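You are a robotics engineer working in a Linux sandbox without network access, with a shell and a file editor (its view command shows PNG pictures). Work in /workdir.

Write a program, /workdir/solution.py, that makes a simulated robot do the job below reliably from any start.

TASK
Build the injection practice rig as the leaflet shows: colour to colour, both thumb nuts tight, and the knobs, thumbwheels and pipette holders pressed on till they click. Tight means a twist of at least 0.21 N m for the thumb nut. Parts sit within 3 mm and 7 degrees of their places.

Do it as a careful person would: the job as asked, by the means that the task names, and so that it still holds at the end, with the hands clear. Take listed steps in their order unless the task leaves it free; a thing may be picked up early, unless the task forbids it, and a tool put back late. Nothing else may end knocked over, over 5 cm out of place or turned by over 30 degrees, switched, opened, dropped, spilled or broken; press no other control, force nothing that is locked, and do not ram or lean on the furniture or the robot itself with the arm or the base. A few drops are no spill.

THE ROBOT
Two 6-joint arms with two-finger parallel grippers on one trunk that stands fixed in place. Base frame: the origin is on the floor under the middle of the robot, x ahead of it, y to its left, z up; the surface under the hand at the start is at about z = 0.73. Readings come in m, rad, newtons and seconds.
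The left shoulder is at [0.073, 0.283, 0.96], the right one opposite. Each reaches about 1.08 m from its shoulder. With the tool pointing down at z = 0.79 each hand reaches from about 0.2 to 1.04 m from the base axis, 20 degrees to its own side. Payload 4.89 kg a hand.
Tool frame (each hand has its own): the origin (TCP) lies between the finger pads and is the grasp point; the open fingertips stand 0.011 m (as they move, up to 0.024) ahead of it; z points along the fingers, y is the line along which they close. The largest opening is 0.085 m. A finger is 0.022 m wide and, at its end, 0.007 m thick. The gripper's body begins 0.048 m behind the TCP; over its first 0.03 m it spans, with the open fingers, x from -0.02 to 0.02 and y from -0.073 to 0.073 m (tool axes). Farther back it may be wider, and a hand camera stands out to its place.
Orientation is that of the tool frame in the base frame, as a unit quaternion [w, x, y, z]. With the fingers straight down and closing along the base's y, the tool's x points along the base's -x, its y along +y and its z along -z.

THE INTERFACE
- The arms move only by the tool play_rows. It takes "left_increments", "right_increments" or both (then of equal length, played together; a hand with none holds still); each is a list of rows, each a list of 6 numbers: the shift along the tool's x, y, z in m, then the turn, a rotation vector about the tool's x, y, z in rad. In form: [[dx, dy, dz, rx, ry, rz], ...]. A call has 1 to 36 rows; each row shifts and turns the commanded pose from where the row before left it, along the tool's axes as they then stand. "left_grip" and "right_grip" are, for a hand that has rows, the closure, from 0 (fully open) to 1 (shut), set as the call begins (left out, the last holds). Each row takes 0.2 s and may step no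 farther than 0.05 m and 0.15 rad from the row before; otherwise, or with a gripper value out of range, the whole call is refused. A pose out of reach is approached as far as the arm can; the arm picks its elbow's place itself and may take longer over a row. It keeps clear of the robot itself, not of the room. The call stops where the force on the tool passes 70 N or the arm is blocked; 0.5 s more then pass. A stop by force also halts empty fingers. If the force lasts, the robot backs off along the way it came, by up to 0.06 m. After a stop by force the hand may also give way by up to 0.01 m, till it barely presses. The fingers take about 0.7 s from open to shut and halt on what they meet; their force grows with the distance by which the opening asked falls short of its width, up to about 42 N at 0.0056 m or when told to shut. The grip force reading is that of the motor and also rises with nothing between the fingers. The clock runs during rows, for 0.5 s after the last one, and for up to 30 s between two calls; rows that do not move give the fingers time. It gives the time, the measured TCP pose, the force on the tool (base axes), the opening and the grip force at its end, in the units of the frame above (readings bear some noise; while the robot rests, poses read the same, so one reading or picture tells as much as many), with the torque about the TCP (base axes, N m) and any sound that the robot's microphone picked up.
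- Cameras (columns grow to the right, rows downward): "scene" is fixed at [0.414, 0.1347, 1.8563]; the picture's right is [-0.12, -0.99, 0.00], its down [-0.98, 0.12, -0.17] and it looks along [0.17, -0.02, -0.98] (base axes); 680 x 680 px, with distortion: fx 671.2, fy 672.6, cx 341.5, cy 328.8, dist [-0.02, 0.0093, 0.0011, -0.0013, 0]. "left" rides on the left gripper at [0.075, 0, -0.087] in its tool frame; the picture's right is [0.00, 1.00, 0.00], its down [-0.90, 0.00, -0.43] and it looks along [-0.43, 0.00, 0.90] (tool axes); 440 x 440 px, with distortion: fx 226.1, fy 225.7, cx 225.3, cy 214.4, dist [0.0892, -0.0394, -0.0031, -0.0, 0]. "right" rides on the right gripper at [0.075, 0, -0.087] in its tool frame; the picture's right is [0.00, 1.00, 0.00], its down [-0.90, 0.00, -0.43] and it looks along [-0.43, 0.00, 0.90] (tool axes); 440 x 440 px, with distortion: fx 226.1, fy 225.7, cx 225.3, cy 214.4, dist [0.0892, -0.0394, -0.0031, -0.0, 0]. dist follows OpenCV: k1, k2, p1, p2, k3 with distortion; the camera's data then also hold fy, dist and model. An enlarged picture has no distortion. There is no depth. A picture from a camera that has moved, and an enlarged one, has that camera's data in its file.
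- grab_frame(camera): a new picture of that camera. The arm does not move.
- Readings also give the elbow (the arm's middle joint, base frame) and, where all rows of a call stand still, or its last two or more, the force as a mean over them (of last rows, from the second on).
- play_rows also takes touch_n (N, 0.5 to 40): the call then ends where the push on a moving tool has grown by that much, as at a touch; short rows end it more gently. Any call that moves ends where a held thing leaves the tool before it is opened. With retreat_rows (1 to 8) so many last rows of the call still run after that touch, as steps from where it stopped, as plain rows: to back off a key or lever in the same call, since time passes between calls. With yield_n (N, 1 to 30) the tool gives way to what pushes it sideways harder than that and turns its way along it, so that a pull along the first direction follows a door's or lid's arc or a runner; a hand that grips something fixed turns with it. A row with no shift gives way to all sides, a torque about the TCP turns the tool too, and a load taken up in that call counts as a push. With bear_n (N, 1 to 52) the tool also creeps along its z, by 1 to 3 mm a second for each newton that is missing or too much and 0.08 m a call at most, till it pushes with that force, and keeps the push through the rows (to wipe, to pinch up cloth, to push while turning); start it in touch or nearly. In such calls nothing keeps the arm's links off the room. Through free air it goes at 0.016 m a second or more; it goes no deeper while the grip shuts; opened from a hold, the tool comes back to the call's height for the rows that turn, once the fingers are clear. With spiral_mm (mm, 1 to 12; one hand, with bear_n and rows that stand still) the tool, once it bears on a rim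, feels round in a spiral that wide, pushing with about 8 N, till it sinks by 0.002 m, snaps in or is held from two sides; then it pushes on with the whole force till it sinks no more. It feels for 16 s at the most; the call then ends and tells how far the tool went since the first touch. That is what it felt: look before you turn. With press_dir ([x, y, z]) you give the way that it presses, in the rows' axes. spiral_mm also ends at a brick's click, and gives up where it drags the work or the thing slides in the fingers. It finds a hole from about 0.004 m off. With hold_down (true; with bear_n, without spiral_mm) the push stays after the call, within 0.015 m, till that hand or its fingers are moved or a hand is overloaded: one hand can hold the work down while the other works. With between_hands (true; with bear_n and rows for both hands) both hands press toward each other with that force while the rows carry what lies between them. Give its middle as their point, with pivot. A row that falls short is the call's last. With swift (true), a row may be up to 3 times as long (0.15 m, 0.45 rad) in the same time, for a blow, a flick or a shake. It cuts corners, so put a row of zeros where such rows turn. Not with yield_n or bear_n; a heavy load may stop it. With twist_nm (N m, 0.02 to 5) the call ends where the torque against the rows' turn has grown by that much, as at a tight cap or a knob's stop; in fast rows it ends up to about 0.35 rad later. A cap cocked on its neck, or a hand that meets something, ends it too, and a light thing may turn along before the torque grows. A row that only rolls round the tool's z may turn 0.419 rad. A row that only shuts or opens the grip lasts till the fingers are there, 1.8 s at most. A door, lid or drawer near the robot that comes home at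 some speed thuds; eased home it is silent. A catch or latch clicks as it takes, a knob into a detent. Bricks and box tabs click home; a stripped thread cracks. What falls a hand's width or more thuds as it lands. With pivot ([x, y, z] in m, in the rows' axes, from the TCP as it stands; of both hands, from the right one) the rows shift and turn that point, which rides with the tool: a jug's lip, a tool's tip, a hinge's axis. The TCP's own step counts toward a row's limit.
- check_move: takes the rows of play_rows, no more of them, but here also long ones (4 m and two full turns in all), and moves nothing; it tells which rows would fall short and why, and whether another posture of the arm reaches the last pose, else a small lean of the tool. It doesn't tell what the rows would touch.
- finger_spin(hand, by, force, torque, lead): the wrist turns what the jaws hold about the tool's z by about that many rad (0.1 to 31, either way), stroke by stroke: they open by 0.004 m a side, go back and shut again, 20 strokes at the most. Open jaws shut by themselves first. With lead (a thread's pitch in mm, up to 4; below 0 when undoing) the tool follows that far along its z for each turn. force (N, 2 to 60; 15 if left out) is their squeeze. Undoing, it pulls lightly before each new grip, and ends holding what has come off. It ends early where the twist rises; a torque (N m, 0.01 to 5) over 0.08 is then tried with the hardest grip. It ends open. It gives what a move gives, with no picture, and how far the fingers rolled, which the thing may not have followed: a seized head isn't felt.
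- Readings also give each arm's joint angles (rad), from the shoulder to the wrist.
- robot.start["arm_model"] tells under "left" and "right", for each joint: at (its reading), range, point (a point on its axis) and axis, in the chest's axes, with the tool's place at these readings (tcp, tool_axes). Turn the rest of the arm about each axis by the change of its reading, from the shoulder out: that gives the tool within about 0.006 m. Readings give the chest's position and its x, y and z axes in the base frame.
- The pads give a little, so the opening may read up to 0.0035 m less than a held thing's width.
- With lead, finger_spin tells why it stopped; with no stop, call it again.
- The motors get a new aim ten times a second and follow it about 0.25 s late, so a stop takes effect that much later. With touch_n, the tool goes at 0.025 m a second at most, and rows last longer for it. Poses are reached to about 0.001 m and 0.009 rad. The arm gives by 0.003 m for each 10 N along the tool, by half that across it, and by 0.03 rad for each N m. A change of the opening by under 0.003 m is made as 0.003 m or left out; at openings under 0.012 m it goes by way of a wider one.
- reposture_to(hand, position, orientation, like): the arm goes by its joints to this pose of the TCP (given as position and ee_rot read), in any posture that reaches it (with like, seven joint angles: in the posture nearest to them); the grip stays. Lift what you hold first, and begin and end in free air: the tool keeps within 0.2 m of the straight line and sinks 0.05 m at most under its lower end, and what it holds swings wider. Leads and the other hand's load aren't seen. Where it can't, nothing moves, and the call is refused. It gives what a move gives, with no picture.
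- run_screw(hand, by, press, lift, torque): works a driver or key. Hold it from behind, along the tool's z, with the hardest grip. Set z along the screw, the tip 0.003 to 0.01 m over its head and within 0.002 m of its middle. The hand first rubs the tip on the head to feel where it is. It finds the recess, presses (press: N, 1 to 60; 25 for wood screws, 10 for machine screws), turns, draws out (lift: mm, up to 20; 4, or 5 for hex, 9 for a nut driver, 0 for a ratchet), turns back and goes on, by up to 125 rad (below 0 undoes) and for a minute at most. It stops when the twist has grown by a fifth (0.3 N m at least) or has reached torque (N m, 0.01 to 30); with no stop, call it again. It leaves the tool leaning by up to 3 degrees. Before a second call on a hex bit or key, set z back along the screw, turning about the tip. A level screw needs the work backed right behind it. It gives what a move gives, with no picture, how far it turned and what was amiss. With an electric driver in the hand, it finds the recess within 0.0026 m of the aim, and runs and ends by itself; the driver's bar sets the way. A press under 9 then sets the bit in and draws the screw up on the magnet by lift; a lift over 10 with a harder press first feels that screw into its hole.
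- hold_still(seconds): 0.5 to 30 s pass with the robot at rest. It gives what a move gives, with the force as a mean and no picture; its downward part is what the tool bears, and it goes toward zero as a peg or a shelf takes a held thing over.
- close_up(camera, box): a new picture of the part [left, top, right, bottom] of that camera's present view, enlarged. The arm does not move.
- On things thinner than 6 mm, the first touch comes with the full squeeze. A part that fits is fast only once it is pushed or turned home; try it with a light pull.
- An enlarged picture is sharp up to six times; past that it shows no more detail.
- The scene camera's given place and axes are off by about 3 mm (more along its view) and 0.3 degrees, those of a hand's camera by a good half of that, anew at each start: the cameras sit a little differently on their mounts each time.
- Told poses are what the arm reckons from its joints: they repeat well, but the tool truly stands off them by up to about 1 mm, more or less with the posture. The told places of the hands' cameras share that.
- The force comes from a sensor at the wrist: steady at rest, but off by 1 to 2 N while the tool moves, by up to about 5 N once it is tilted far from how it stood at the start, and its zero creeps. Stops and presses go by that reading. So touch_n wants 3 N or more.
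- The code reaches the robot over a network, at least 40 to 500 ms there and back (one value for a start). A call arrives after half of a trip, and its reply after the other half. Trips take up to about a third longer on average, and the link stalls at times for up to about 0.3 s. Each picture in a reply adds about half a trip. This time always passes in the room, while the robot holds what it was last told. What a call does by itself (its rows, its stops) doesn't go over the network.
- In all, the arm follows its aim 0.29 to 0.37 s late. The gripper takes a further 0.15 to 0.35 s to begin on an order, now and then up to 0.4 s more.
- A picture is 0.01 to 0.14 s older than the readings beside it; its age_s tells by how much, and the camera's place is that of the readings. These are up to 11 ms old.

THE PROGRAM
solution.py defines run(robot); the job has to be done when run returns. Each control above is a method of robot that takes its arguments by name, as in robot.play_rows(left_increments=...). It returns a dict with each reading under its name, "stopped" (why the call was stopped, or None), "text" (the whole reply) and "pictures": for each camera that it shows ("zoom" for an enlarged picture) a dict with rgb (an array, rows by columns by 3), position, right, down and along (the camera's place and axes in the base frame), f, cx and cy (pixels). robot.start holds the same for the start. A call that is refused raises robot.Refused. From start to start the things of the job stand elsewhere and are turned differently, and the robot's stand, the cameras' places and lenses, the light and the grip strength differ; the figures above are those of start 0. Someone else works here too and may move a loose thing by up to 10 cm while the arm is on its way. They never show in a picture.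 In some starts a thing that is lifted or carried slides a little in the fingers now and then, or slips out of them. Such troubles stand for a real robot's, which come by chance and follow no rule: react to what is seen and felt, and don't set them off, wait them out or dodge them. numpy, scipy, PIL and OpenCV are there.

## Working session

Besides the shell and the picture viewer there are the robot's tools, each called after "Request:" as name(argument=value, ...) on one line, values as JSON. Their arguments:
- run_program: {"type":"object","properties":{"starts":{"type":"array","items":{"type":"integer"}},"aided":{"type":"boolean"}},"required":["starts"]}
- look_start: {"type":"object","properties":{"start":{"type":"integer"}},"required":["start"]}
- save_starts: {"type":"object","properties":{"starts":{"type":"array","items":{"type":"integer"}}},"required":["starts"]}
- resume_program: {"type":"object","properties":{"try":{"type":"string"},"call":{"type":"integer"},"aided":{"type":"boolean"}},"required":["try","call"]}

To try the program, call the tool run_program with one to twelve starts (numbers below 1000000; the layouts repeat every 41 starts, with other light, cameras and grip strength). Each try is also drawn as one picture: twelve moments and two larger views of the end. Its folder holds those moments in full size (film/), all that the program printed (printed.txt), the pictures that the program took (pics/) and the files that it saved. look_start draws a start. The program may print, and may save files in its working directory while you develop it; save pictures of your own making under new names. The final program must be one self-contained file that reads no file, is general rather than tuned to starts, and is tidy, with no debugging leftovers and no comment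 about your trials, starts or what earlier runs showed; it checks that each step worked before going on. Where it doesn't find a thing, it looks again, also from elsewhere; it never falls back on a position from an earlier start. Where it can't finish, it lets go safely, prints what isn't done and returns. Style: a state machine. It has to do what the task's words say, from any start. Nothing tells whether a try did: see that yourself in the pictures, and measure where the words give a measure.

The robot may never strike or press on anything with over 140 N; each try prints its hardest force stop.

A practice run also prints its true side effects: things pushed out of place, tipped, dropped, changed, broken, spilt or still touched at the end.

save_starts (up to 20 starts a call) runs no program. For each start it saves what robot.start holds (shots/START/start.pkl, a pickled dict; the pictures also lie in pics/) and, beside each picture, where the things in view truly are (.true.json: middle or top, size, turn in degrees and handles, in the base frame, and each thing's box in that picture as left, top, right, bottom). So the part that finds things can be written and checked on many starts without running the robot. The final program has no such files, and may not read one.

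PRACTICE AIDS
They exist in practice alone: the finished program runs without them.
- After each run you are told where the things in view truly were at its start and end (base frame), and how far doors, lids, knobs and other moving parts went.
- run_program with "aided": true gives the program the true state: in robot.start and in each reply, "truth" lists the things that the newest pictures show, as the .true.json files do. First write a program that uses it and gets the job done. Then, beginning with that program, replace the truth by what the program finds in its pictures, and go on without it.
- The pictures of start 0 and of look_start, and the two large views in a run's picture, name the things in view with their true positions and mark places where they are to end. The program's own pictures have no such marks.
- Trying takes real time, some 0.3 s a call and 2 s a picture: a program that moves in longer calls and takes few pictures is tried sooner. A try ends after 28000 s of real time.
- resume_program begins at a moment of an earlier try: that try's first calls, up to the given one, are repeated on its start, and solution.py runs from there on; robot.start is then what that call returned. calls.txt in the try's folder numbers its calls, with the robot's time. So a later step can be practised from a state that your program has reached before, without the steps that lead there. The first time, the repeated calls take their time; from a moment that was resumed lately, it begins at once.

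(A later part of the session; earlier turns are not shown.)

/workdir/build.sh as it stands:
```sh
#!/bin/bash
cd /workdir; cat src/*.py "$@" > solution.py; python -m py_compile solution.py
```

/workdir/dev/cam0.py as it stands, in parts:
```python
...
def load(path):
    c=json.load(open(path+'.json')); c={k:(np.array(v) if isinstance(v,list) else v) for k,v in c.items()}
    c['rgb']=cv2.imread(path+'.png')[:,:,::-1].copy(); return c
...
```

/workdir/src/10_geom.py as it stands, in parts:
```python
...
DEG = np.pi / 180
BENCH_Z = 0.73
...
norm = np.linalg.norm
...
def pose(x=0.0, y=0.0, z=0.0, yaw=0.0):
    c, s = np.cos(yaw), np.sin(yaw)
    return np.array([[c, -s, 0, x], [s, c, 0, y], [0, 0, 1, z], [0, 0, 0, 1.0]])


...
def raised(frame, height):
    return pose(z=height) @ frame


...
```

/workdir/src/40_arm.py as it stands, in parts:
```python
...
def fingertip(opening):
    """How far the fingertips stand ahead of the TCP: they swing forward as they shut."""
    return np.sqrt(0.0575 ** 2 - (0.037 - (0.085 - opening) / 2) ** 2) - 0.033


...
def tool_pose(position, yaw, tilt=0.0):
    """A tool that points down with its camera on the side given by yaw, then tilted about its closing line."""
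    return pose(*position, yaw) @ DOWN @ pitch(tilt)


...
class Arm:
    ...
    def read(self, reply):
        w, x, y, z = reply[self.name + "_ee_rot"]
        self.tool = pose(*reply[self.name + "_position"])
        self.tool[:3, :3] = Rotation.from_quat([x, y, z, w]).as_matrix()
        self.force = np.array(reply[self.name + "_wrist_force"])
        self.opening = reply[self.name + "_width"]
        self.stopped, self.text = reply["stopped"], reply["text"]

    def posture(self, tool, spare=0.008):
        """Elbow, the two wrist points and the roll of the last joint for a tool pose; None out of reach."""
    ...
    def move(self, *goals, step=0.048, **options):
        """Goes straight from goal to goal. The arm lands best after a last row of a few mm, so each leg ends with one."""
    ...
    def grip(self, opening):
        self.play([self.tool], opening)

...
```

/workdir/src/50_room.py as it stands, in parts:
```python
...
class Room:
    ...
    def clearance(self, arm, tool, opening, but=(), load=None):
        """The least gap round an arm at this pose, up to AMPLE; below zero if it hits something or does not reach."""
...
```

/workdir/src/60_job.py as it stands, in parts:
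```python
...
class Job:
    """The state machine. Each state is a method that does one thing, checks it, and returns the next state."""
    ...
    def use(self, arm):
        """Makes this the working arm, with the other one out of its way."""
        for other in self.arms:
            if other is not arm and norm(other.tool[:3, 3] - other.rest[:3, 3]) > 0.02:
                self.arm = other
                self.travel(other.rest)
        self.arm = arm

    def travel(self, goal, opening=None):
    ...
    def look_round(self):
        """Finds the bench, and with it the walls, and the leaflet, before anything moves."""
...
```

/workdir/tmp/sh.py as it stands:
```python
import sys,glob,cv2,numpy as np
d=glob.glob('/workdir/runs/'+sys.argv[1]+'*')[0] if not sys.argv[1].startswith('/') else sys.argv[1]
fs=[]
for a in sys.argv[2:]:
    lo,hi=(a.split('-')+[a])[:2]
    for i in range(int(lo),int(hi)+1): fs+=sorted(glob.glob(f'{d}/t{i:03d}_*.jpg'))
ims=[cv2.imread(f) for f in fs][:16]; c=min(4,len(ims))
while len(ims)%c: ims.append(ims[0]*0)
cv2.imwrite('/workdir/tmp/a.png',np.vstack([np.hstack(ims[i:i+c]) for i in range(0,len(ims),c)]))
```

View /workdir/runs/014_start4/film.png

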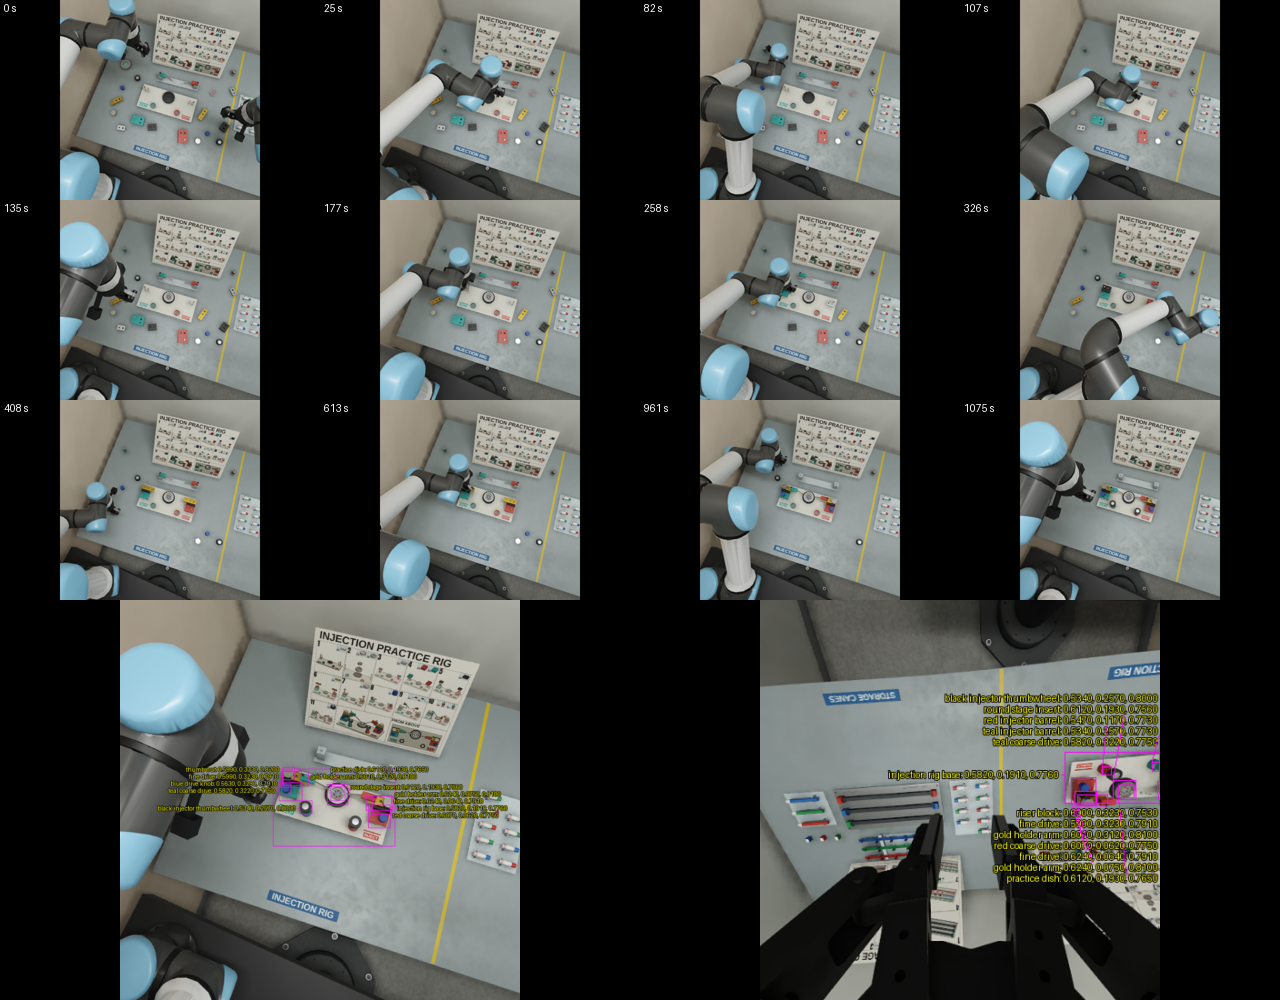

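```bash
cd /workdir && tail -7 runs/014_start1/moves.txt | cut -c1-220; cat runs/014_start1/printed.txt | cut -c1-300; sed -n '228,234p;245,252p' runs/014_start4/calls.txt; grep -n "^26[3-8] \|^28[1-5] \|^29[89] \|^30[0-2] \|^37[2-6] \|^3[89][0-9] " runs/014_start4/moves.txt | cut -c1-170; python tmp/sh.py 014_start4 93 104 115 129 137 140 148 175 186
```

```text
54 left 16 {'left_grip': 0.39038686987104343} [0.7121, -0.0454, 0.8075] [-0.003, 0.195, 0.981, -0.002] [0.2, -0.6, -0.1] 0.0517 92.9 None
56 left 3 {} [0.7111, -0.046, 0.7702] [-0.001, 0.195, 0.981, 0.002] [0.1, -0.4, 0.3] 0.0517 94.8 None
57 left 9 {'touch_n': 6} [0.7111, -0.046, 0.7579] [-0.001, 0.195, 0.981, 0.002] [-0.6, -0.2, -0.2] 0.0517 97.4 None
58 left 1 {'left_grip': 0.6014067995310668} [0.7111, -0.0461, 0.758] [-0.001, 0.195, 0.981, 0.002] [-0.5, -0.3, -0.1] 0.038 98.8 None
59 left 4 {} [0.712, -0.0458, 0.7881] [0.003, 0.191, 0.982, 0.0] [0.5, -0.8, -0.4] 0.038 100.4 None
60 left 17 {} [0.6512, 0.2832, 0.878] [0.0, -0.049, 0.999, -0.001] [-0.2, -0.8, 0.2] 0.0346 103.8 stopped in row 12 (left hand): the held thing left the tool; the commanded pose is now the measured one
61 left 4 {'left_grip': 0.0} [0.6514, 0.2829, 0.9297] [-0.002, -0.048, 0.999, -0.001] [-0.1, -0.4, -1.3] 0.0851 105.3 None
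stopping: cannot find the dish
228 441.1 s play_rows
229 443.1 s play_rows
230 509.6 s finger_spin
231 575.4 s finger_spin
232 613.0 s finger_spin
233 614.3 s play_rows
234 616.0 s play_rows
245 631.5 s play_rows
246 633.4 s play_rows
247 640.5 s play_rows
248 708.2 s finger_spin
249 773.9 s finger_spin
250 811.4 s finger_spin
251 812.6 s play_rows
252 814.3 s play_rows
178:263 left 3 {} [0.5615, 0.3292, 0.8246] [0.02, -0.049, 0.999, 0.003] [0.9, 0.1, -0.2] 0.0239 832.6 None
179:264 left 11 {'touch_n': 3.5} [0.5619, 0.3288, 0.8119] [0.023, -0.049, 0.999, 0.004] [1.5, 0.5, 0.5] 0.0239 835.5 stopped in row 11 (left hand): the force on the tool 
180:265 left 6 {'bear_n': 20} [0.5625, 0.3293, 0.81] [0.023, -0.049, 0.999, 0.004] [-1.9, 0.8, 19.6] 0.0239 837.4 None
181:266 left 6 {'bear_n': 35} [0.5628, 0.3292, 0.8067] [0.026, -0.05, 0.998, 0.004] [-3.5, 2.0, 31.4] 0.0239 839.3 None
182:267 left 6 {'bear_n': 50} [0.5628, 0.3294, 0.8063] [0.023, -0.049, 0.999, 0.001] [-10.1, 1.8, 48.8] 0.0239 841.3 None
183:268 left 1 {'left_grip': 0.6248534583821805} [0.5629, 0.3295, 0.8064] [0.023, -0.049, 0.999, 0.0] [1.5, 0.0, -0.3] 0.0315 844.0 None
192:281 left 11 {'touch_n': 3.5} [0.588, 0.0506, 0.8115] [0.024, -0.047, 0.999, -0.001] [1.2, 1.0, 0.9] 0.0239 865.9 stopped in row 11 (left hand): the force on the tool 
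193:282 left 6 {'bear_n': 20} [0.5883, 0.0506, 0.811] [0.024, -0.047, 0.999, -0.001] [-3.3, 3.6, 19.5] 0.0239 867.8 None
194:283 left 6 {'bear_n': 35} [0.5889, 0.0511, 0.8064] [0.026, -0.047, 0.999, 0.0] [-5.0, 6.3, 33.2] 0.0239 869.8 None
195:284 left 6 {'bear_n': 50} [0.589, 0.0509, 0.8061] [0.024, -0.048, 0.999, 0.002] [-11.4, 9.7, 49.1] 0.0239 871.7 None
196:285 left 1 {'left_grip': 0.6248534583821805} [0.589, 0.0509, 0.8062] [0.023, -0.048, 0.999, 0.002] [0.9, 0.4, -0.9] 0.0315 874.4 None
205:298 left 10 {'touch_n': 3.5} [0.6052, 0.2795, 0.8472] [0.001, 0.678, 0.736, 0.0] [2.4, -0.2, 0.2] 0.0179 894.1 stopped in row 7 (left hand): the force on the tool cha
206:299 left 6 {'bear_n': 20} [0.6052, 0.2792, 0.8471] [-0.001, 0.676, 0.737, 0.002] [-3.2, -0.4, 19.1] 0.0179 896.0 None
207:300 left 6 {'bear_n': 35} [0.6052, 0.2784, 0.8466] [-0.001, 0.676, 0.737, 0.004] [-5.5, -3.0, 35.3] 0.0179 898.0 None
208:301 left 6 {'bear_n': 50} [0.6045, 0.2784, 0.8385] [0.001, 0.676, 0.737, 0.002] [-11.4, -2.8, 48.9] 0.0179 899.9 None
209:302 left 1 {'left_grip': 0.6951934349355217} [0.6044, 0.2784, 0.8385] [0.001, 0.676, 0.737, 0.002] [1.6, -0.1, -0.1] 0.0258 902.1 None
262:372 left 11 {'touch_n': 3.5} [0.5328, 0.2571, 0.8202] [0.003, 0.085, 0.996, 0.0] [1.8, 0.8, 2.1] 0.0334 1031.1 None
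263:373 left 6 {'bear_n': 20} [0.534, 0.257, 0.8197] [0.004, 0.084, 0.996, 0.001] [1.4, -0.2, 18.5] 0.0334 1033.0 None
264:374 left 6 {'bear_n': 35} [0.5348, 0.2565, 0.8126] [0.005, 0.084, 0.996, 0.002] [0.6, 0.3, 27.2] 0.0334 1035.0 None
265:375 left 6 {'bear_n': 50} [0.5356, 0.2565, 0.7974] [0.006, 0.085, 0.996, 0.001] [-1.2, -0.8, 36.3] 0.0331 1036.9 None
266:376 left 1 {'left_grip': 0.5076201641266119} [0.5358, 0.2566, 0.7978] [0.006, 0.085, 0.996, 0.001] [0.9, 0.6, -0.4] 0.0414 1039.1 None
269:381 left 3 {} [0.4889, -0.1575, 0.7742] [-0.002, 0.384, 0.923, 0.001] [1.4, 0.3, 0.2] 0.0475 1048.0 None
270:382 left 10 {'touch_n': 6} [0.4888, -0.1569, 0.7561] [-0.001, 0.384, 0.923, 0.0] [1.2, -0.2, 0.3] 0.0475 1050.7 None
271:383 left 1 {'left_grip': 1.0} [0.4888, -0.1569, 0.7562] [-0.001, 0.384, 0.923, 0.0] [1.2, 0.2, 0.6] 0.0338 1052.2 None
272:384 left 5 {} [0.4885, -0.1585, 0.7862] [-0.001, 0.384, 0.923, 0.0] [0.7, 0.5, -1.5] 0.0338 1054.0 None
273:385 left 9 {} [0.5455, 0.1156, 0.8607] [-0.002, 0.082, 0.997, 0.001] [0.5, 0.0, -0.9] 0.0338 1056.6 None
274:388 left 3 {} [0.5464, 0.1171, 0.833] [-0.002, 0.082, 0.997, 0.001] [1.2, 1.1, -0.7] 0.0338 1058.4 None
275:389 left 11 {'touch_n': 3.5} [0.5469, 0.1167, 0.8196] [-0.002, 0.082, 0.997, 0.001] [0.3, 0.2, 0.2] 0.0338 1061.3 stopped in row 11 (left hand): the force on the tool
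276:390 left 6 {'bear_n': 20} [0.5477, 0.1163, 0.8189] [0.001, 0.082, 0.997, 0.0] [-1.2, 1.2, 20.5] 0.0338 1063.3 None
277:391 left 6 {'bear_n': 35} [0.5486, 0.1166, 0.8116] [0.002, 0.082, 0.997, 0.001] [-1.8, 1.6, 27.0] 0.0338 1065.2 None
278:392 left 6 {'bear_n': 50} [0.5487, 0.1168, 0.7871] [0.002, 0.081, 0.997, 0.0] [1.5, 0.3, 23.6] 0.0346 1067.2 None
279:393 left 1 {'left_grip': 0.5076201641266119} [0.5487, 0.1166, 0.7874] [0.002, 0.081, 0.997, 0.0] [0.7, 0.3, -0.3] 0.0414 1069.4 None
280:394 left 5 {} [0.5472, 0.1165, 0.8268] [-0.004, 0.081, 0.997, 0.002] [0.9, 0.6, -1.6] 0.0414 1071.1 None
281:396 left 13 {} [0.4202, 0.3017, 1.2699] [0.0, 0.002, 1.0, 0.0] [1.2, 0.1, -0.9] 0.0414 1074.6 None
```

View /workdir/tmp/a.png

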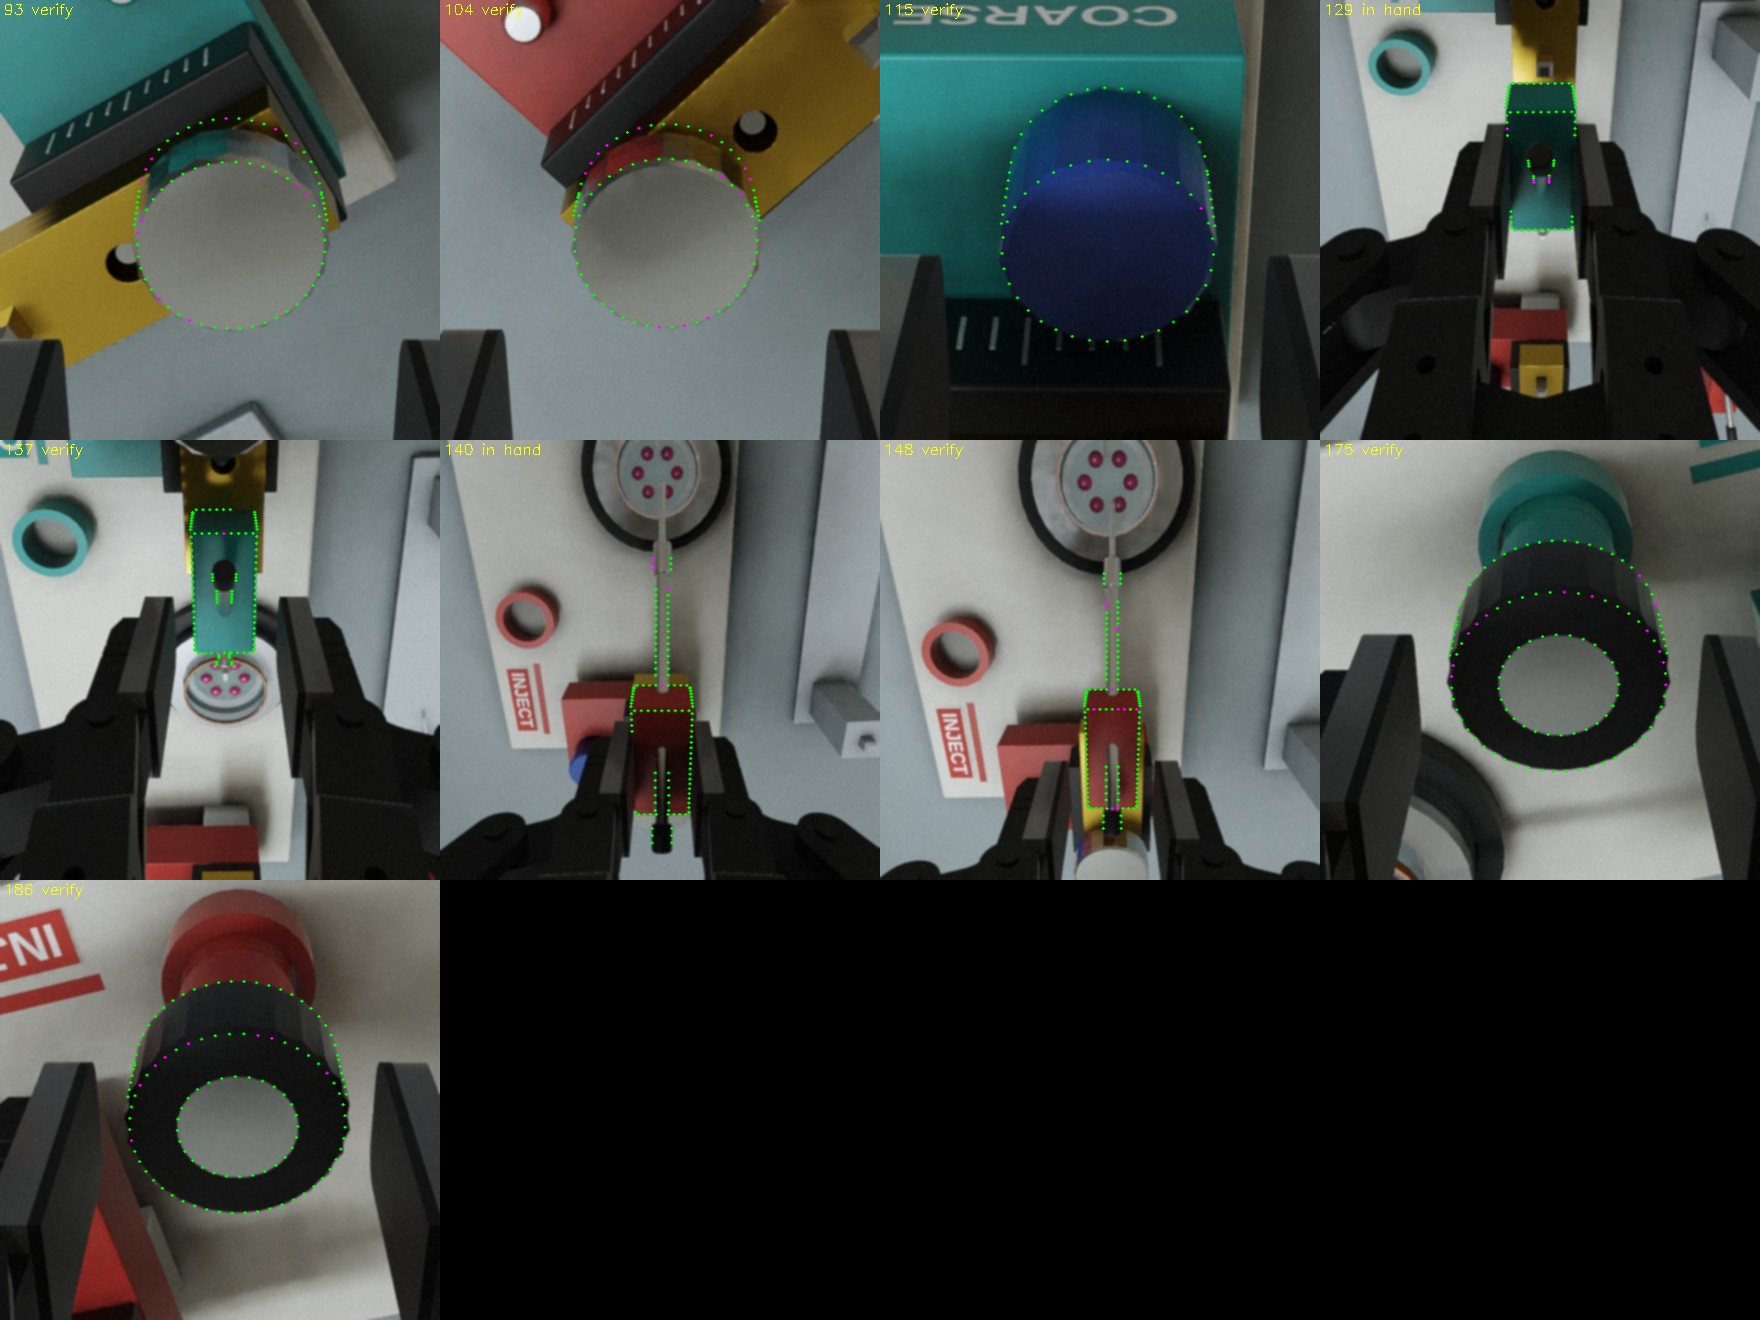

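```bash
cd /workdir && python - <<'EOF'
import json,glob
d=json.load(open(glob.glob('shots/1/pics/*scene*.true.json')[0])); print(type(d)); print(json.dumps(d)[:900])
EOF
cat > dev/x_slip.py <<'EOF'


def run(robot):
    out = open('slip.txt', 'w')
    job = Job(robot); job.look_round()
    def items(t): return t if isinstance(t, list) else t['things']
    def truth(reply, name): return next((t for t in items(reply['truth']) if t['name'] == name), None)
    def mid(t): return np.array(t.get('middle', t.get('top')))
    first = robot.grab_frame(camera='scene')
    cands = [t for t in items(first['truth']) if 'coarse' in t['name']] or [t for t in items(robot.start['truth']) if 'coarse' in t['name']]
    t = min(cands, key=lambda t: norm(mid(t)[:2] - (0.45, 0.15))); name = t['name']
    arm = job.arms[0 if mid(t)[1] > 0.05 else 1]; job.use(arm)
    for n in range(14):
        p = mid(t); yaw = [v for k, v in t.items() if 'turn' in k][0] * DEG
        opts = [tool_pose([p[0], p[1], BENCH_Z + 0.004 + fingertip(0.05)], yaw + a) for a in (np.pi / 2, -np.pi / 2)]
        opts = [g for g in opts if job.room.clearance(arm, g, 0.064) > 0.003]
        if not opts: print('no grasp', file=out); break
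        g = min(opts, key=lambda g: abs(arm.posture(g)[3]))
        if n == 0 or lost: job.travel(raised(g, 0.05), 0.064)
        arm.move(g, step=0.02); arm.grip(0)
        side = np.array([0.05, -0.2 * arm.side, 0])
        ok = arm.move(raised(g, 0.03), step=0.015) and arm.move(raised(g, 0.13), pose(*side) @ raised(g, 0.13), raised(g, 0.13), raised(g, 0.02))
        lost = not ok
        r = robot.grab_frame(camera=arm.name); t2 = truth(r, name) or truth(robot.grab_frame(camera='scene'), name)
        if t2 is None: print(n, 'gone', arm.stopped, file=out); break
        rel = (mid(t2) - arm.tool[:3, 3]) - (p - g[:3, 3])
        print(n, r['t'], np.round(rel * 1000, 1), t2.get('size'), arm.opening, (arm.stopped or '')[:70], [l for l in arm.text.split('\n') if 'heard' in l], file=out, flush=True)
        if lost:
            if abs(mid(t2)[2] - p[2]) > 0.003: print('lies', t2, file=out); break
            t = t2; continue
        arm.move(raised(g, -rel[2] + 0.0005)); arm.grip(0.064)
        t = dict(t2); t['middle'] = [*mid(t2)[:2], p[2]]
    arm.move(raised(arm.tool, 0.1), opening=0.08)
EOF
./build.sh dev/x_slip.py
```

```text
<class 'dict'>
{"time_s": 0.0, "things": [{"name": "injection rig base", "centre": [0.62, 0.281, 0.776], "size": [0.324, 0.14, 0.093], "yaw": -85.0, "tilt": 0, "foot_top_z": [0.73, 0.823], "box": [178, 337, 396, 461]}, {"name": "riser block", "centre": [0.441, 0.307, 0.737], "size": [0.044, 0.026, 0.014], "yaw": 151.0, "tilt": 0, "foot_top_z": [0.73, 0.744], "box": [133, 427, 169, 444]}, {"name": "teal coarse drive", "centre": [0.422, 0.485, 0.745], "size": [0.05, 0.07, 0.031], "yaw": -163.0, "tilt": 0, "foot_top_z": [0.73, 0.761], "box": [64, 386, 120, 418]}, {"name": "fine drive", "centre": [0.468, 0.222, 0.739], "size": [0.048, 0.036, 0.018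], "yaw": -29.0, "tilt": 0, "foot_top_z": [0.73, 0.748], "box": [177, 435, 218, 459]}, {"name": "gold holder arm", "centre": [0.889, 0.618, 0.74], "size": [0.07, 0.024, 0.02], "yaw": 129.0, "tilt": 0, "foot_top_z": [0.73, 0.75], "box": [301, 341, 334, 355]}, {"nam
```

```bash
cd /workdir && sed -i "s/np.array(t.get('middle', t.get('top')))/np.array(t['centre'])/; s/\[v for k, v in t.items() if 'turn' in k\]\[0\]/t['yaw']/; s/t\['middle'\] = /t['centre'] = /; s/t2.get('size')/t2.get('tilt')/" dev/x_slip.py && ./build.sh dev/x_slip.py
```

```text
(no output)
```

Request:
run_program(starts=[1,0,2,3,5,7], aided=true)

```text
start 1: the program crashed; ended at 19 s after 11 calls; force stops 0; side effects: none; picture: runs/015_start1/film.png
truly, at the start (base frame, m): injection rig base middle [0.62, 0.281, 0.776], turned -85.0 degrees; riser block middle [0.441, 0.307, 0.737], turned 151.0 degrees; teal coarse drive middle [0.422, 0.485, 0.745], turned -163.0 degrees; fine drive middle [0.468, 0.222, 0.739], turned -29.0 degrees; gold holder arm middle [0.889, 0.618, 0.74], turned 129.0 degrees; teal injector barrel middle [0.674, 0.495, 0.757], turned -106.0 degrees; riser block middle [0.629, -0.013, 0.737], turned 24.0 degrees; red coarse drive middle [0.469, 0.058, 0.745], turned -70.0 degrees; fine drive middle [0.839, -0.024, 0.739], turned 46.0 degrees; gold holder arm middle [0.441, -0.047, 0.74], turned -83.0 degrees; red injector barrel middle [0.55, 0.042, 0.757], turned 162.0 degrees; round stage insert middle [0.457, 0.604, 0.737], turned 37.0 degrees; practice dish middle [0.711, -0.046, 0.736], turned -173.0 degrees; thumb nut middle [0.747, 0.505, 0.738], turned 108.0 degrees; blue drive knob middle [0.594, 0.582, 0.739], turned -160.0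 degrees; black injector thumbwheel middle [0.698, 0.577, 0.738], turned 174.0 degrees
truly, at the end (base frame, m): injection rig base middle [0.62, 0.281, 0.776], turned -85.0 degrees; riser block middle [0.441, 0.307, 0.737], turned 151.0 degrees; teal coarse drive middle [0.422, 0.485, 0.745], turned -163.0 degrees; fine drive middle [0.468, 0.222, 0.739], turned -29.0 degrees; gold holder arm middle [0.889, 0.618, 0.74], turned 129.0 degrees; riser block middle [0.629, -0.013, 0.737], turned 24.0 degrees; red coarse drive middle [0.465, 0.055, 0.745], turned -77.0 degrees; fine drive middle [0.839, -0.024, 0.739], turned 46.0 degrees; gold holder arm middle [0.441, -0.047, 0.74], turned -83.0 degrees; red injector barrel middle [0.55, 0.042, 0.757], turned 162.0 degrees; round stage insert middle [0.457, 0.604, 0.737], turned 37.0 degrees; practice dish middle [0.711, -0.046, 0.736], turned -173.0 degrees; blue drive knob middle [0.594, 0.582, 0.739], turned -160.0 degrees; teal pipette holder middle [0.737, 0.357, 0.783], turned -72.0 degrees; thumb nut middle [0.686, 0.045, 0.738], turned -22.0 degrees; blue drive knob middle [0.801, 0.07, 0.739], turned -147.0 degrees
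Traceback (most recent call last):
  File "solution.py", line 1365, in run
    print(n, r['t'], np.round(rel * 1000, 1), t2.get('tilt'), arm.opening, (arm.stopped or '')[:70], [l for l in arm.text.split('\n') if 'heard' in l], file=out, flush=True)
             ~^^^^^
KeyError: 't'

start 0: the program crashed; ended at 21 s after 11 calls; force stops 0; side effects: icsi coarse2 is still touched; picture: runs/015_start0/film.png
truly, at the start (base frame, m): injection rig base middle [0.556, 0.124, 0.776], turned -170.0 degrees; riser block middle [0.636, 0.416, 0.737], turned -133.0 degrees; teal coarse drive middle [0.876, 0.516, 0.745], turned 113.0 degrees; fine drive middle [0.637, 0.528, 0.739], turned 169.0 degrees; gold holder arm middle [0.511, 0.306, 0.74], turned -152.0 degrees; teal injector barrel middle [0.56, 0.442, 0.757], turned -168.0 degrees; riser block middle [0.617, -0.043, 0.737], turned -84.0 degrees; red coarse drive middle [0.436, -0.054, 0.745], turned 40.0 degrees; fine drive middle [0.686, -0.08, 0.739], turned 6.0 degrees; gold holder arm middle [0.43, -0.181, 0.74], turned -164.0 degrees; red injector barrel middle [0.754, -0.034, 0.757], turned 33.0 degrees; round stage insert middle [0.761, 0.382, 0.737], turned -70.0 degrees; practice dish middle [0.886, -0.147, 0.736], turned 93.0 degrees; thumb nut middle [0.903, 0.437, 0.738], turned 42.0 degrees; blue drive knob middle [0.575, 0.545, 0.739], turned 71.0 degrees; black injector thumbwheel middle [0.682, 0.321, 0.738], turned 147.0 degrees
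truly, at the end (base frame, m): injection rig base middle [0.556, 0.124, 0.776], turned -170.0 degrees; riser block middle [0.636, 0.416, 0.737], turned -133.0 degrees; teal coarse drive middle [0.876, 0.516, 0.745], turned 113.0 degrees; fine drive middle [0.637, 0.528, 0.739], turned 169.0 degrees; gold holder arm middle [0.511, 0.306, 0.74], turned -152.0 degrees; teal injector barrel middle [0.56, 0.442, 0.757], turned -168.0 degrees; riser block middle [0.617, -0.043, 0.737], turned -84.0 degrees; red coarse drive middle [0.436, -0.053, 0.765], turned 40.0 degrees; fine drive middle [0.686, -0.08, 0.739], turned 6.0 degrees; gold holder arm middle [0.43, -0.181, 0.74], turned -164.0 degrees; red injector barrel middle [0.754, -0.034, 0.757], turned 33.0 degrees; round stage insert middle [0.761, 0.382, 0.737], turned -70.0 degrees; practice dish middle [0.886, -0.147, 0.736], turned 93.0 degrees; thumb nut middle [0.903, 0.437, 0.738], turned 42.0 degrees; blue drive knob middle [0.575, 0.545, 0.739], turned 71.0 degrees; black injector thumbwheel middle [0.682, 0.321, 0.738], turned 147.0 degrees
Traceback (most recent call last):
  File "solution.py", line 1365, in run
    print(n, r['t'], np.round(rel * 1000, 1), t2.get('tilt'), arm.opening, (arm.stopped or '')[:70], [l for l in arm.text.split('\n') if 'heard' in l], file=out, flush=True)
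             ~^^^^^
KeyError: 't'

start 2: the program crashed; ended at 20 s after 11 calls; force stops 0; side effects: icsi coarse2 is still touched; picture: runs/015_start2/film.png
truly, at the start (base frame, m): injection rig base middle [0.668, 0.139, 0.776], turned -91.0 degrees; riser block middle [0.773, 0.336, 0.737], turned -83.0 degrees; teal coarse drive middle [0.662, 0.491, 0.745], turned 1.0 degrees; fine drive middle [0.517, 0.537, 0.739], turned 161.0 degrees; gold holder arm middle [0.507, 0.392, 0.74], turned -169.0 degrees; teal injector barrel middle [0.724, 0.479, 0.757], turned -163.0 degrees; riser block middle [0.513, 0.203, 0.737], turned -74.0 degrees; red coarse drive middle [0.527, 0.028, 0.745], turned -81.0 degrees; fine drive middle [0.654, -0.133, 0.739], turned -3.0 degrees; gold holder arm middle [0.475, -0.19, 0.74], turned 44.0 degrees; red injector barrel middle [0.737, -0.121, 0.757], turned 73.0 degrees; round stage insert middle [0.883, 0.406, 0.737], turned 179.0 degrees; practice dish middle [0.797, -0.124, 0.736], turned 16.0 degrees; thumb nut middle [0.705, 0.364, 0.738], turned -124.0 degrees; blue drive knob middle [0.787, 0.516, 0.739], turned 110.0 degrees; black injector thumbwheel middle [0.434, 0.184, 0.738], turned -114.0 degrees
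truly, at the end (base frame, m): injection rig base middle [0.668, 0.139, 0.776], turned -91.0 degrees; riser block middle [0.773, 0.336, 0.737], turned -83.0 degrees; teal coarse drive middle [0.662, 0.491, 0.745], turned 1.0 degrees; fine drive middle [0.517, 0.537, 0.739], turned 161.0 degrees; gold holder arm middle [0.507, 0.392, 0.74], turned -169.0 degrees; teal injector barrel middle [0.724, 0.479, 0.757], turned -163.0 degrees; riser block middle [0.513, 0.203, 0.737], turned -74.0 degrees; red coarse drive middle [0.526, 0.028, 0.766], turned -81.0 degrees; fine drive middle [0.654, -0.133, 0.739], turned -3.0 degrees; gold holder arm middle [0.475, -0.19, 0.74], turned 44.0 degrees; red injector barrel middle [0.737, -0.121, 0.757], turned 73.0 degrees; round stage insert middle [0.883, 0.406, 0.737], turned 179.0 degrees; practice dish middle [0.797, -0.124, 0.736], turned 16.0 degrees; thumb nut middle [0.705, 0.364, 0.738], turned -124.0 degrees; blue drive knob middle [0.787, 0.516, 0.739], turned 110.0 degrees; black injector thumbwheel middle [0.434, 0.184, 0.738], turned -114.0 degrees
Traceback (most recent call last):
  File "solution.py", line 1365, in run
    print(n, r['t'], np.round(rel * 1000, 1), t2.get('tilt'), arm.opening, (arm.stopped or '')[:70], [l for l in arm.text.split('\n') if 'heard' in l], file=out, flush=True)
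             ~^^^^^
KeyError: 't'

start 3: the program crashed; ended at 18 s after 11 calls; force stops 0; side effects: icsi coarse2 is still touched; picture: runs/015_start3/film.png
truly, at the start (base frame, m): injection rig base middle [0.748, 0.143, 0.776], turned -91.0 degrees; riser block middle [0.724, 0.38, 0.737], turned -168.0 degrees; teal coarse drive middle [1.055, 0.401, 0.745], turned 66.0 degrees; fine drive middle [0.823, 0.362, 0.739], turned 69.0 degrees; gold holder arm middle [0.582, 0.305, 0.74], turned -52.0 degrees; teal injector barrel middle [0.859, 0.443, 0.757], turned 53.0 degrees; riser block middle [0.622, 0.104, 0.737], turned -102.0 degrees; red coarse drive middle [0.686, -0.088, 0.745], turned -12.0 degrees; fine drive middle [0.879, -0.159, 0.739], turned -85.0 degrees; gold holder arm middle [0.72, -0.197, 0.74], turned -85.0 degrees; red injector barrel middle [0.759, -0.05, 0.757], turned 74.0 degrees; round stage insert middle [0.763, 0.488, 0.737], turned -30.0 degrees; practice dish middle [0.807, -0.112, 0.736], turned -58.0 degrees; thumb nut middle [0.608, 0.173, 0.738], turned -174.0 degrees; blue drive knob middle [0.671, 0.523, 0.739], turned -157.0 degrees; black injector thumbwheel middle [0.842, 0.516, 0.738], turned 167.0 degrees
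truly, at the end (base frame, m): injection rig base middle [0.748, 0.143, 0.776], turned -91.0 degrees; riser block middle [0.724, 0.38, 0.737], turned -168.0 degrees; teal coarse drive middle [1.055, 0.401, 0.745], turned 66.0 degrees; fine drive middle [0.823, 0.362, 0.739], turned 69.0 degrees; gold holder arm middle [0.582, 0.305, 0.74], turned -52.0 degrees; teal injector barrel middle [0.859, 0.443, 0.757], turned 53.0 degrees; riser block middle [0.622, 0.104, 0.737], turned -102.0 degrees; red coarse drive middle [0.687, -0.088, 0.765], turned -11.0 degrees; fine drive middle [0.879, -0.159, 0.739], turned -85.0 degrees; gold holder arm middle [0.72, -0.197, 0.74], turned -85.0 degrees; red injector barrel middle [0.759, -0.05, 0.757], turned 74.0 degrees; round stage insert middle [0.763, 0.488, 0.737], turned -30.0 degrees; practice dish middle [0.807, -0.112, 0.736], turned -58.0 degrees; thumb nut middle [0.608, 0.173, 0.738], turned -174.0 degrees; blue drive knob middle [0.671, 0.523, 0.739], turned -157.0 degrees; black injector thumbwheel middle [0.842, 0.516, 0.738], turned 167.0 degrees
Traceback (most recent call last):
  File "solution.py", line 1365, in run
    print(n, r['t'], np.round(rel * 1000, 1), t2.get('tilt'), arm.opening, (arm.stopped or '')[:70], [l for l in arm.text.split('\n') if 'heard' in l], file=out, flush=True)
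             ~^^^^^
KeyError: 't'

start 5: the program crashed; ended at 22 s after 11 calls; force stops 0; side effects: icsi coarse2 is still touched; picture: runs/015_start5/film.png
truly, at the start (base frame, m): injection rig base middle [0.581, 0.222, 0.776], turned -87.0 degrees; riser block middle [0.408, 0.416, 0.737], turned 164.0 degrees; teal coarse drive middle [0.544, 0.51, 0.745], turned -163.0 degrees; fine drive middle [0.719, 0.415, 0.739], turned -173.0 degrees; gold holder arm middle [0.344, 0.298, 0.74], turned 114.0 degrees; teal injector barrel middle [0.446, 0.533, 0.757], turned 24.0 degrees; riser block middle [0.609, -0.035, 0.737], turned -101.0 degrees; red coarse drive middle [0.432, 0.109, 0.745], turned -25.0 degrees; fine drive middle [0.43, -0.146, 0.739], turned 41.0 degrees; gold holder arm middle [0.458, -0.026, 0.74], turned 23.0 degrees; red injector barrel middle [0.763, -0.059, 0.757], turned 64.0 degrees; round stage insert middle [0.433, 0.257, 0.737], turned 131.0 degrees; practice dish middle [0.779, -0.117, 0.736], turned 73.0 degrees; thumb nut middle [0.703, 0.524, 0.738], turned 166.0 degrees; blue drive knob middle [0.653, 0.482, 0.739], turned 53.0 degrees; black injector thumbwheel middle [0.57, 0.619, 0.738], turned 7.0 degrees
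truly, at the end (base frame, m): injection rig base middle [0.581, 0.222, 0.776], turned -87.0 degrees; riser block middle [0.408, 0.416, 0.737], turned 164.0 degrees; teal coarse drive middle [0.544, 0.51, 0.745], turned -163.0 degrees; fine drive middle [0.719, 0.415, 0.739], turned -173.0 degrees; gold holder arm middle [0.344, 0.298, 0.74], turned 114.0 degrees; teal injector barrel middle [0.446, 0.533, 0.757], turned 24.0 degrees; riser block middle [0.609, -0.035, 0.737], turned -101.0 degrees; red coarse drive middle [0.432, 0.108, 0.765], turned -25.0 degrees; fine drive middle [0.43, -0.146, 0.739], turned 41.0 degrees; gold holder arm middle [0.458, -0.026, 0.74], turned 23.0 degrees; red injector barrel middle [0.763, -0.059, 0.757], turned 64.0 degrees; round stage insert middle [0.433, 0.257, 0.737], turned 131.0 degrees; practice dish middle [0.779, -0.117, 0.736], turned 73.0 degrees; thumb nut middle [0.703, 0.524, 0.738], turned 166.0 degrees; blue drive knob middle [0.653, 0.482, 0.739], turned 53.0 degrees; black injector thumbwheel middle [0.57, 0.619, 0.738], turned 7.0 degrees
Traceback (most recent call last):
  File "solution.py", line 1365, in run
    print(n, r['t'], np.round(rel * 1000, 1), t2.get('tilt'), arm.opening, (arm.stopped or '')[:70], [l for l in arm.text.split('\n') if 'heard' in l], file=out, flush=True)
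             ~^^^^^
KeyError: 't'

start 7: the program crashed; ended at 21 s after 11 calls; force stops 0; side effects: icsi coarse2 is still touched; picture: runs/015_start7/film.png
truly, at the start (base frame, m): injection rig base middle [0.701, 0.156, 0.776], turned -94.0 degrees; riser block middle [0.546, 0.305, 0.737], turned -99.0 degrees; teal coarse drive middle [0.716, 0.427, 0.745], turned 71.0 degrees; fine drive middle [0.903, 0.423, 0.739], turned 120.0 degrees; gold holder arm middle [0.484, 0.339, 0.74], turned 76.0 degrees; teal injector barrel middle [0.523, 0.455, 0.757], turned 144.0 degrees; riser block middle [0.53, 0.102, 0.737], turned 58.0 degrees; red coarse drive middle [0.532, -0.123, 0.745], turned -87.0 degrees; fine drive middle [0.507, -0.232, 0.739], turned -132.0 degrees; gold holder arm middle [0.761, -0.152, 0.74], turned -8.0 degrees; red injector barrel middle [0.649, -0.046, 0.757], turned 11.0 degrees; round stage insert middle [0.814, 0.367, 0.737], turned 3.0 degrees; practice dish middle [0.716, -0.061, 0.736], turned -89.0 degrees; thumb nut middle [0.836, 0.457, 0.738], turned 53.0 degrees; blue drive knob middle [0.78, 0.506, 0.739], turned -118.0 degrees; black injector thumbwheel middle [0.712, 0.515, 0.738], turned 146.0 degrees
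truly, at the end (base frame, m): injection rig base middle [0.701, 0.156, 0.776], turned -94.0 degrees; riser block middle [0.546, 0.305, 0.737], turned -99.0 degrees; teal coarse drive middle [0.716, 0.427, 0.745], turned 71.0 degrees; fine drive middle [0.903, 0.423, 0.739], turned 120.0 degrees; gold holder arm middle [0.484, 0.339, 0.74], turned 76.0 degrees; teal injector barrel middle [0.523, 0.455, 0.757], turned 144.0 degrees; riser block middle [0.53, 0.102, 0.737], turned 58.0 degrees; red coarse drive middle [0.533, -0.123, 0.765], turned -87.0 degrees; fine drive middle [0.507, -0.232, 0.739], turned -132.0 degrees; gold holder arm middle [0.761, -0.152, 0.74], turned -8.0 degrees; red injector barrel middle [0.649, -0.046, 0.757], turned 11.0 degrees; round stage insert middle [0.814, 0.367, 0.737], turned 3.0 degrees; practice dish middle [0.716, -0.061, 0.736], turned -89.0 degrees; thumb nut middle [0.836, 0.457, 0.738], turned 53.0 degrees; blue drive knob middle [0.78, 0.506, 0.739], turned -118.0 degrees; black injector thumbwheel middle [0.712, 0.515, 0.738], turned 146.0 degrees
Traceback (most recent call last):
  File "solution.py", line 1365, in run
    print(n, r['t'], np.round(rel * 1000, 1), t2.get('tilt'), arm.opening, (arm.stopped or '')[:70], [l for l in arm.text.split('\n') if 'heard' in l], file=out, flush=True)
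             ~^^^^^
KeyError: 't'
```

```bash
cd /workdir; for d in runs/015_*; do echo $d; wc -l < $d/slip.txt; awk '{print}' $d/slip.txt | sed 's/  */ /g' | cut -c1-170 | grep -v "\[ *-\?[01]\.[0-9]\? *-\?[01]\.[0-9]\? *-\?[01]\.[0-9]\? *\] [01] 0.0[45][0-9]* *\[\]"; done
```

```text
runs/015_start0
0
runs/015_start1
0
runs/015_start2
0
runs/015_start3
0
runs/015_start5
0
runs/015_start7
0
```

```bash
cd /workdir && sed -i "s/print(n, r\['t'\], /print(n, /" dev/x_slip.py && python - <<'EOF'
s=open('/workdir/dev/x_slip.py').read()
s=s.replace("def run(robot):","def run(robot):\n    try: go(robot)\n    except Exception as e: print(repr(e))\n\n\ndef go(robot):")
open('/workdir/dev/x_slip.py','w').write(s)
EOF
./build.sh dev/x_slip.py
```

```text
(no output)
```

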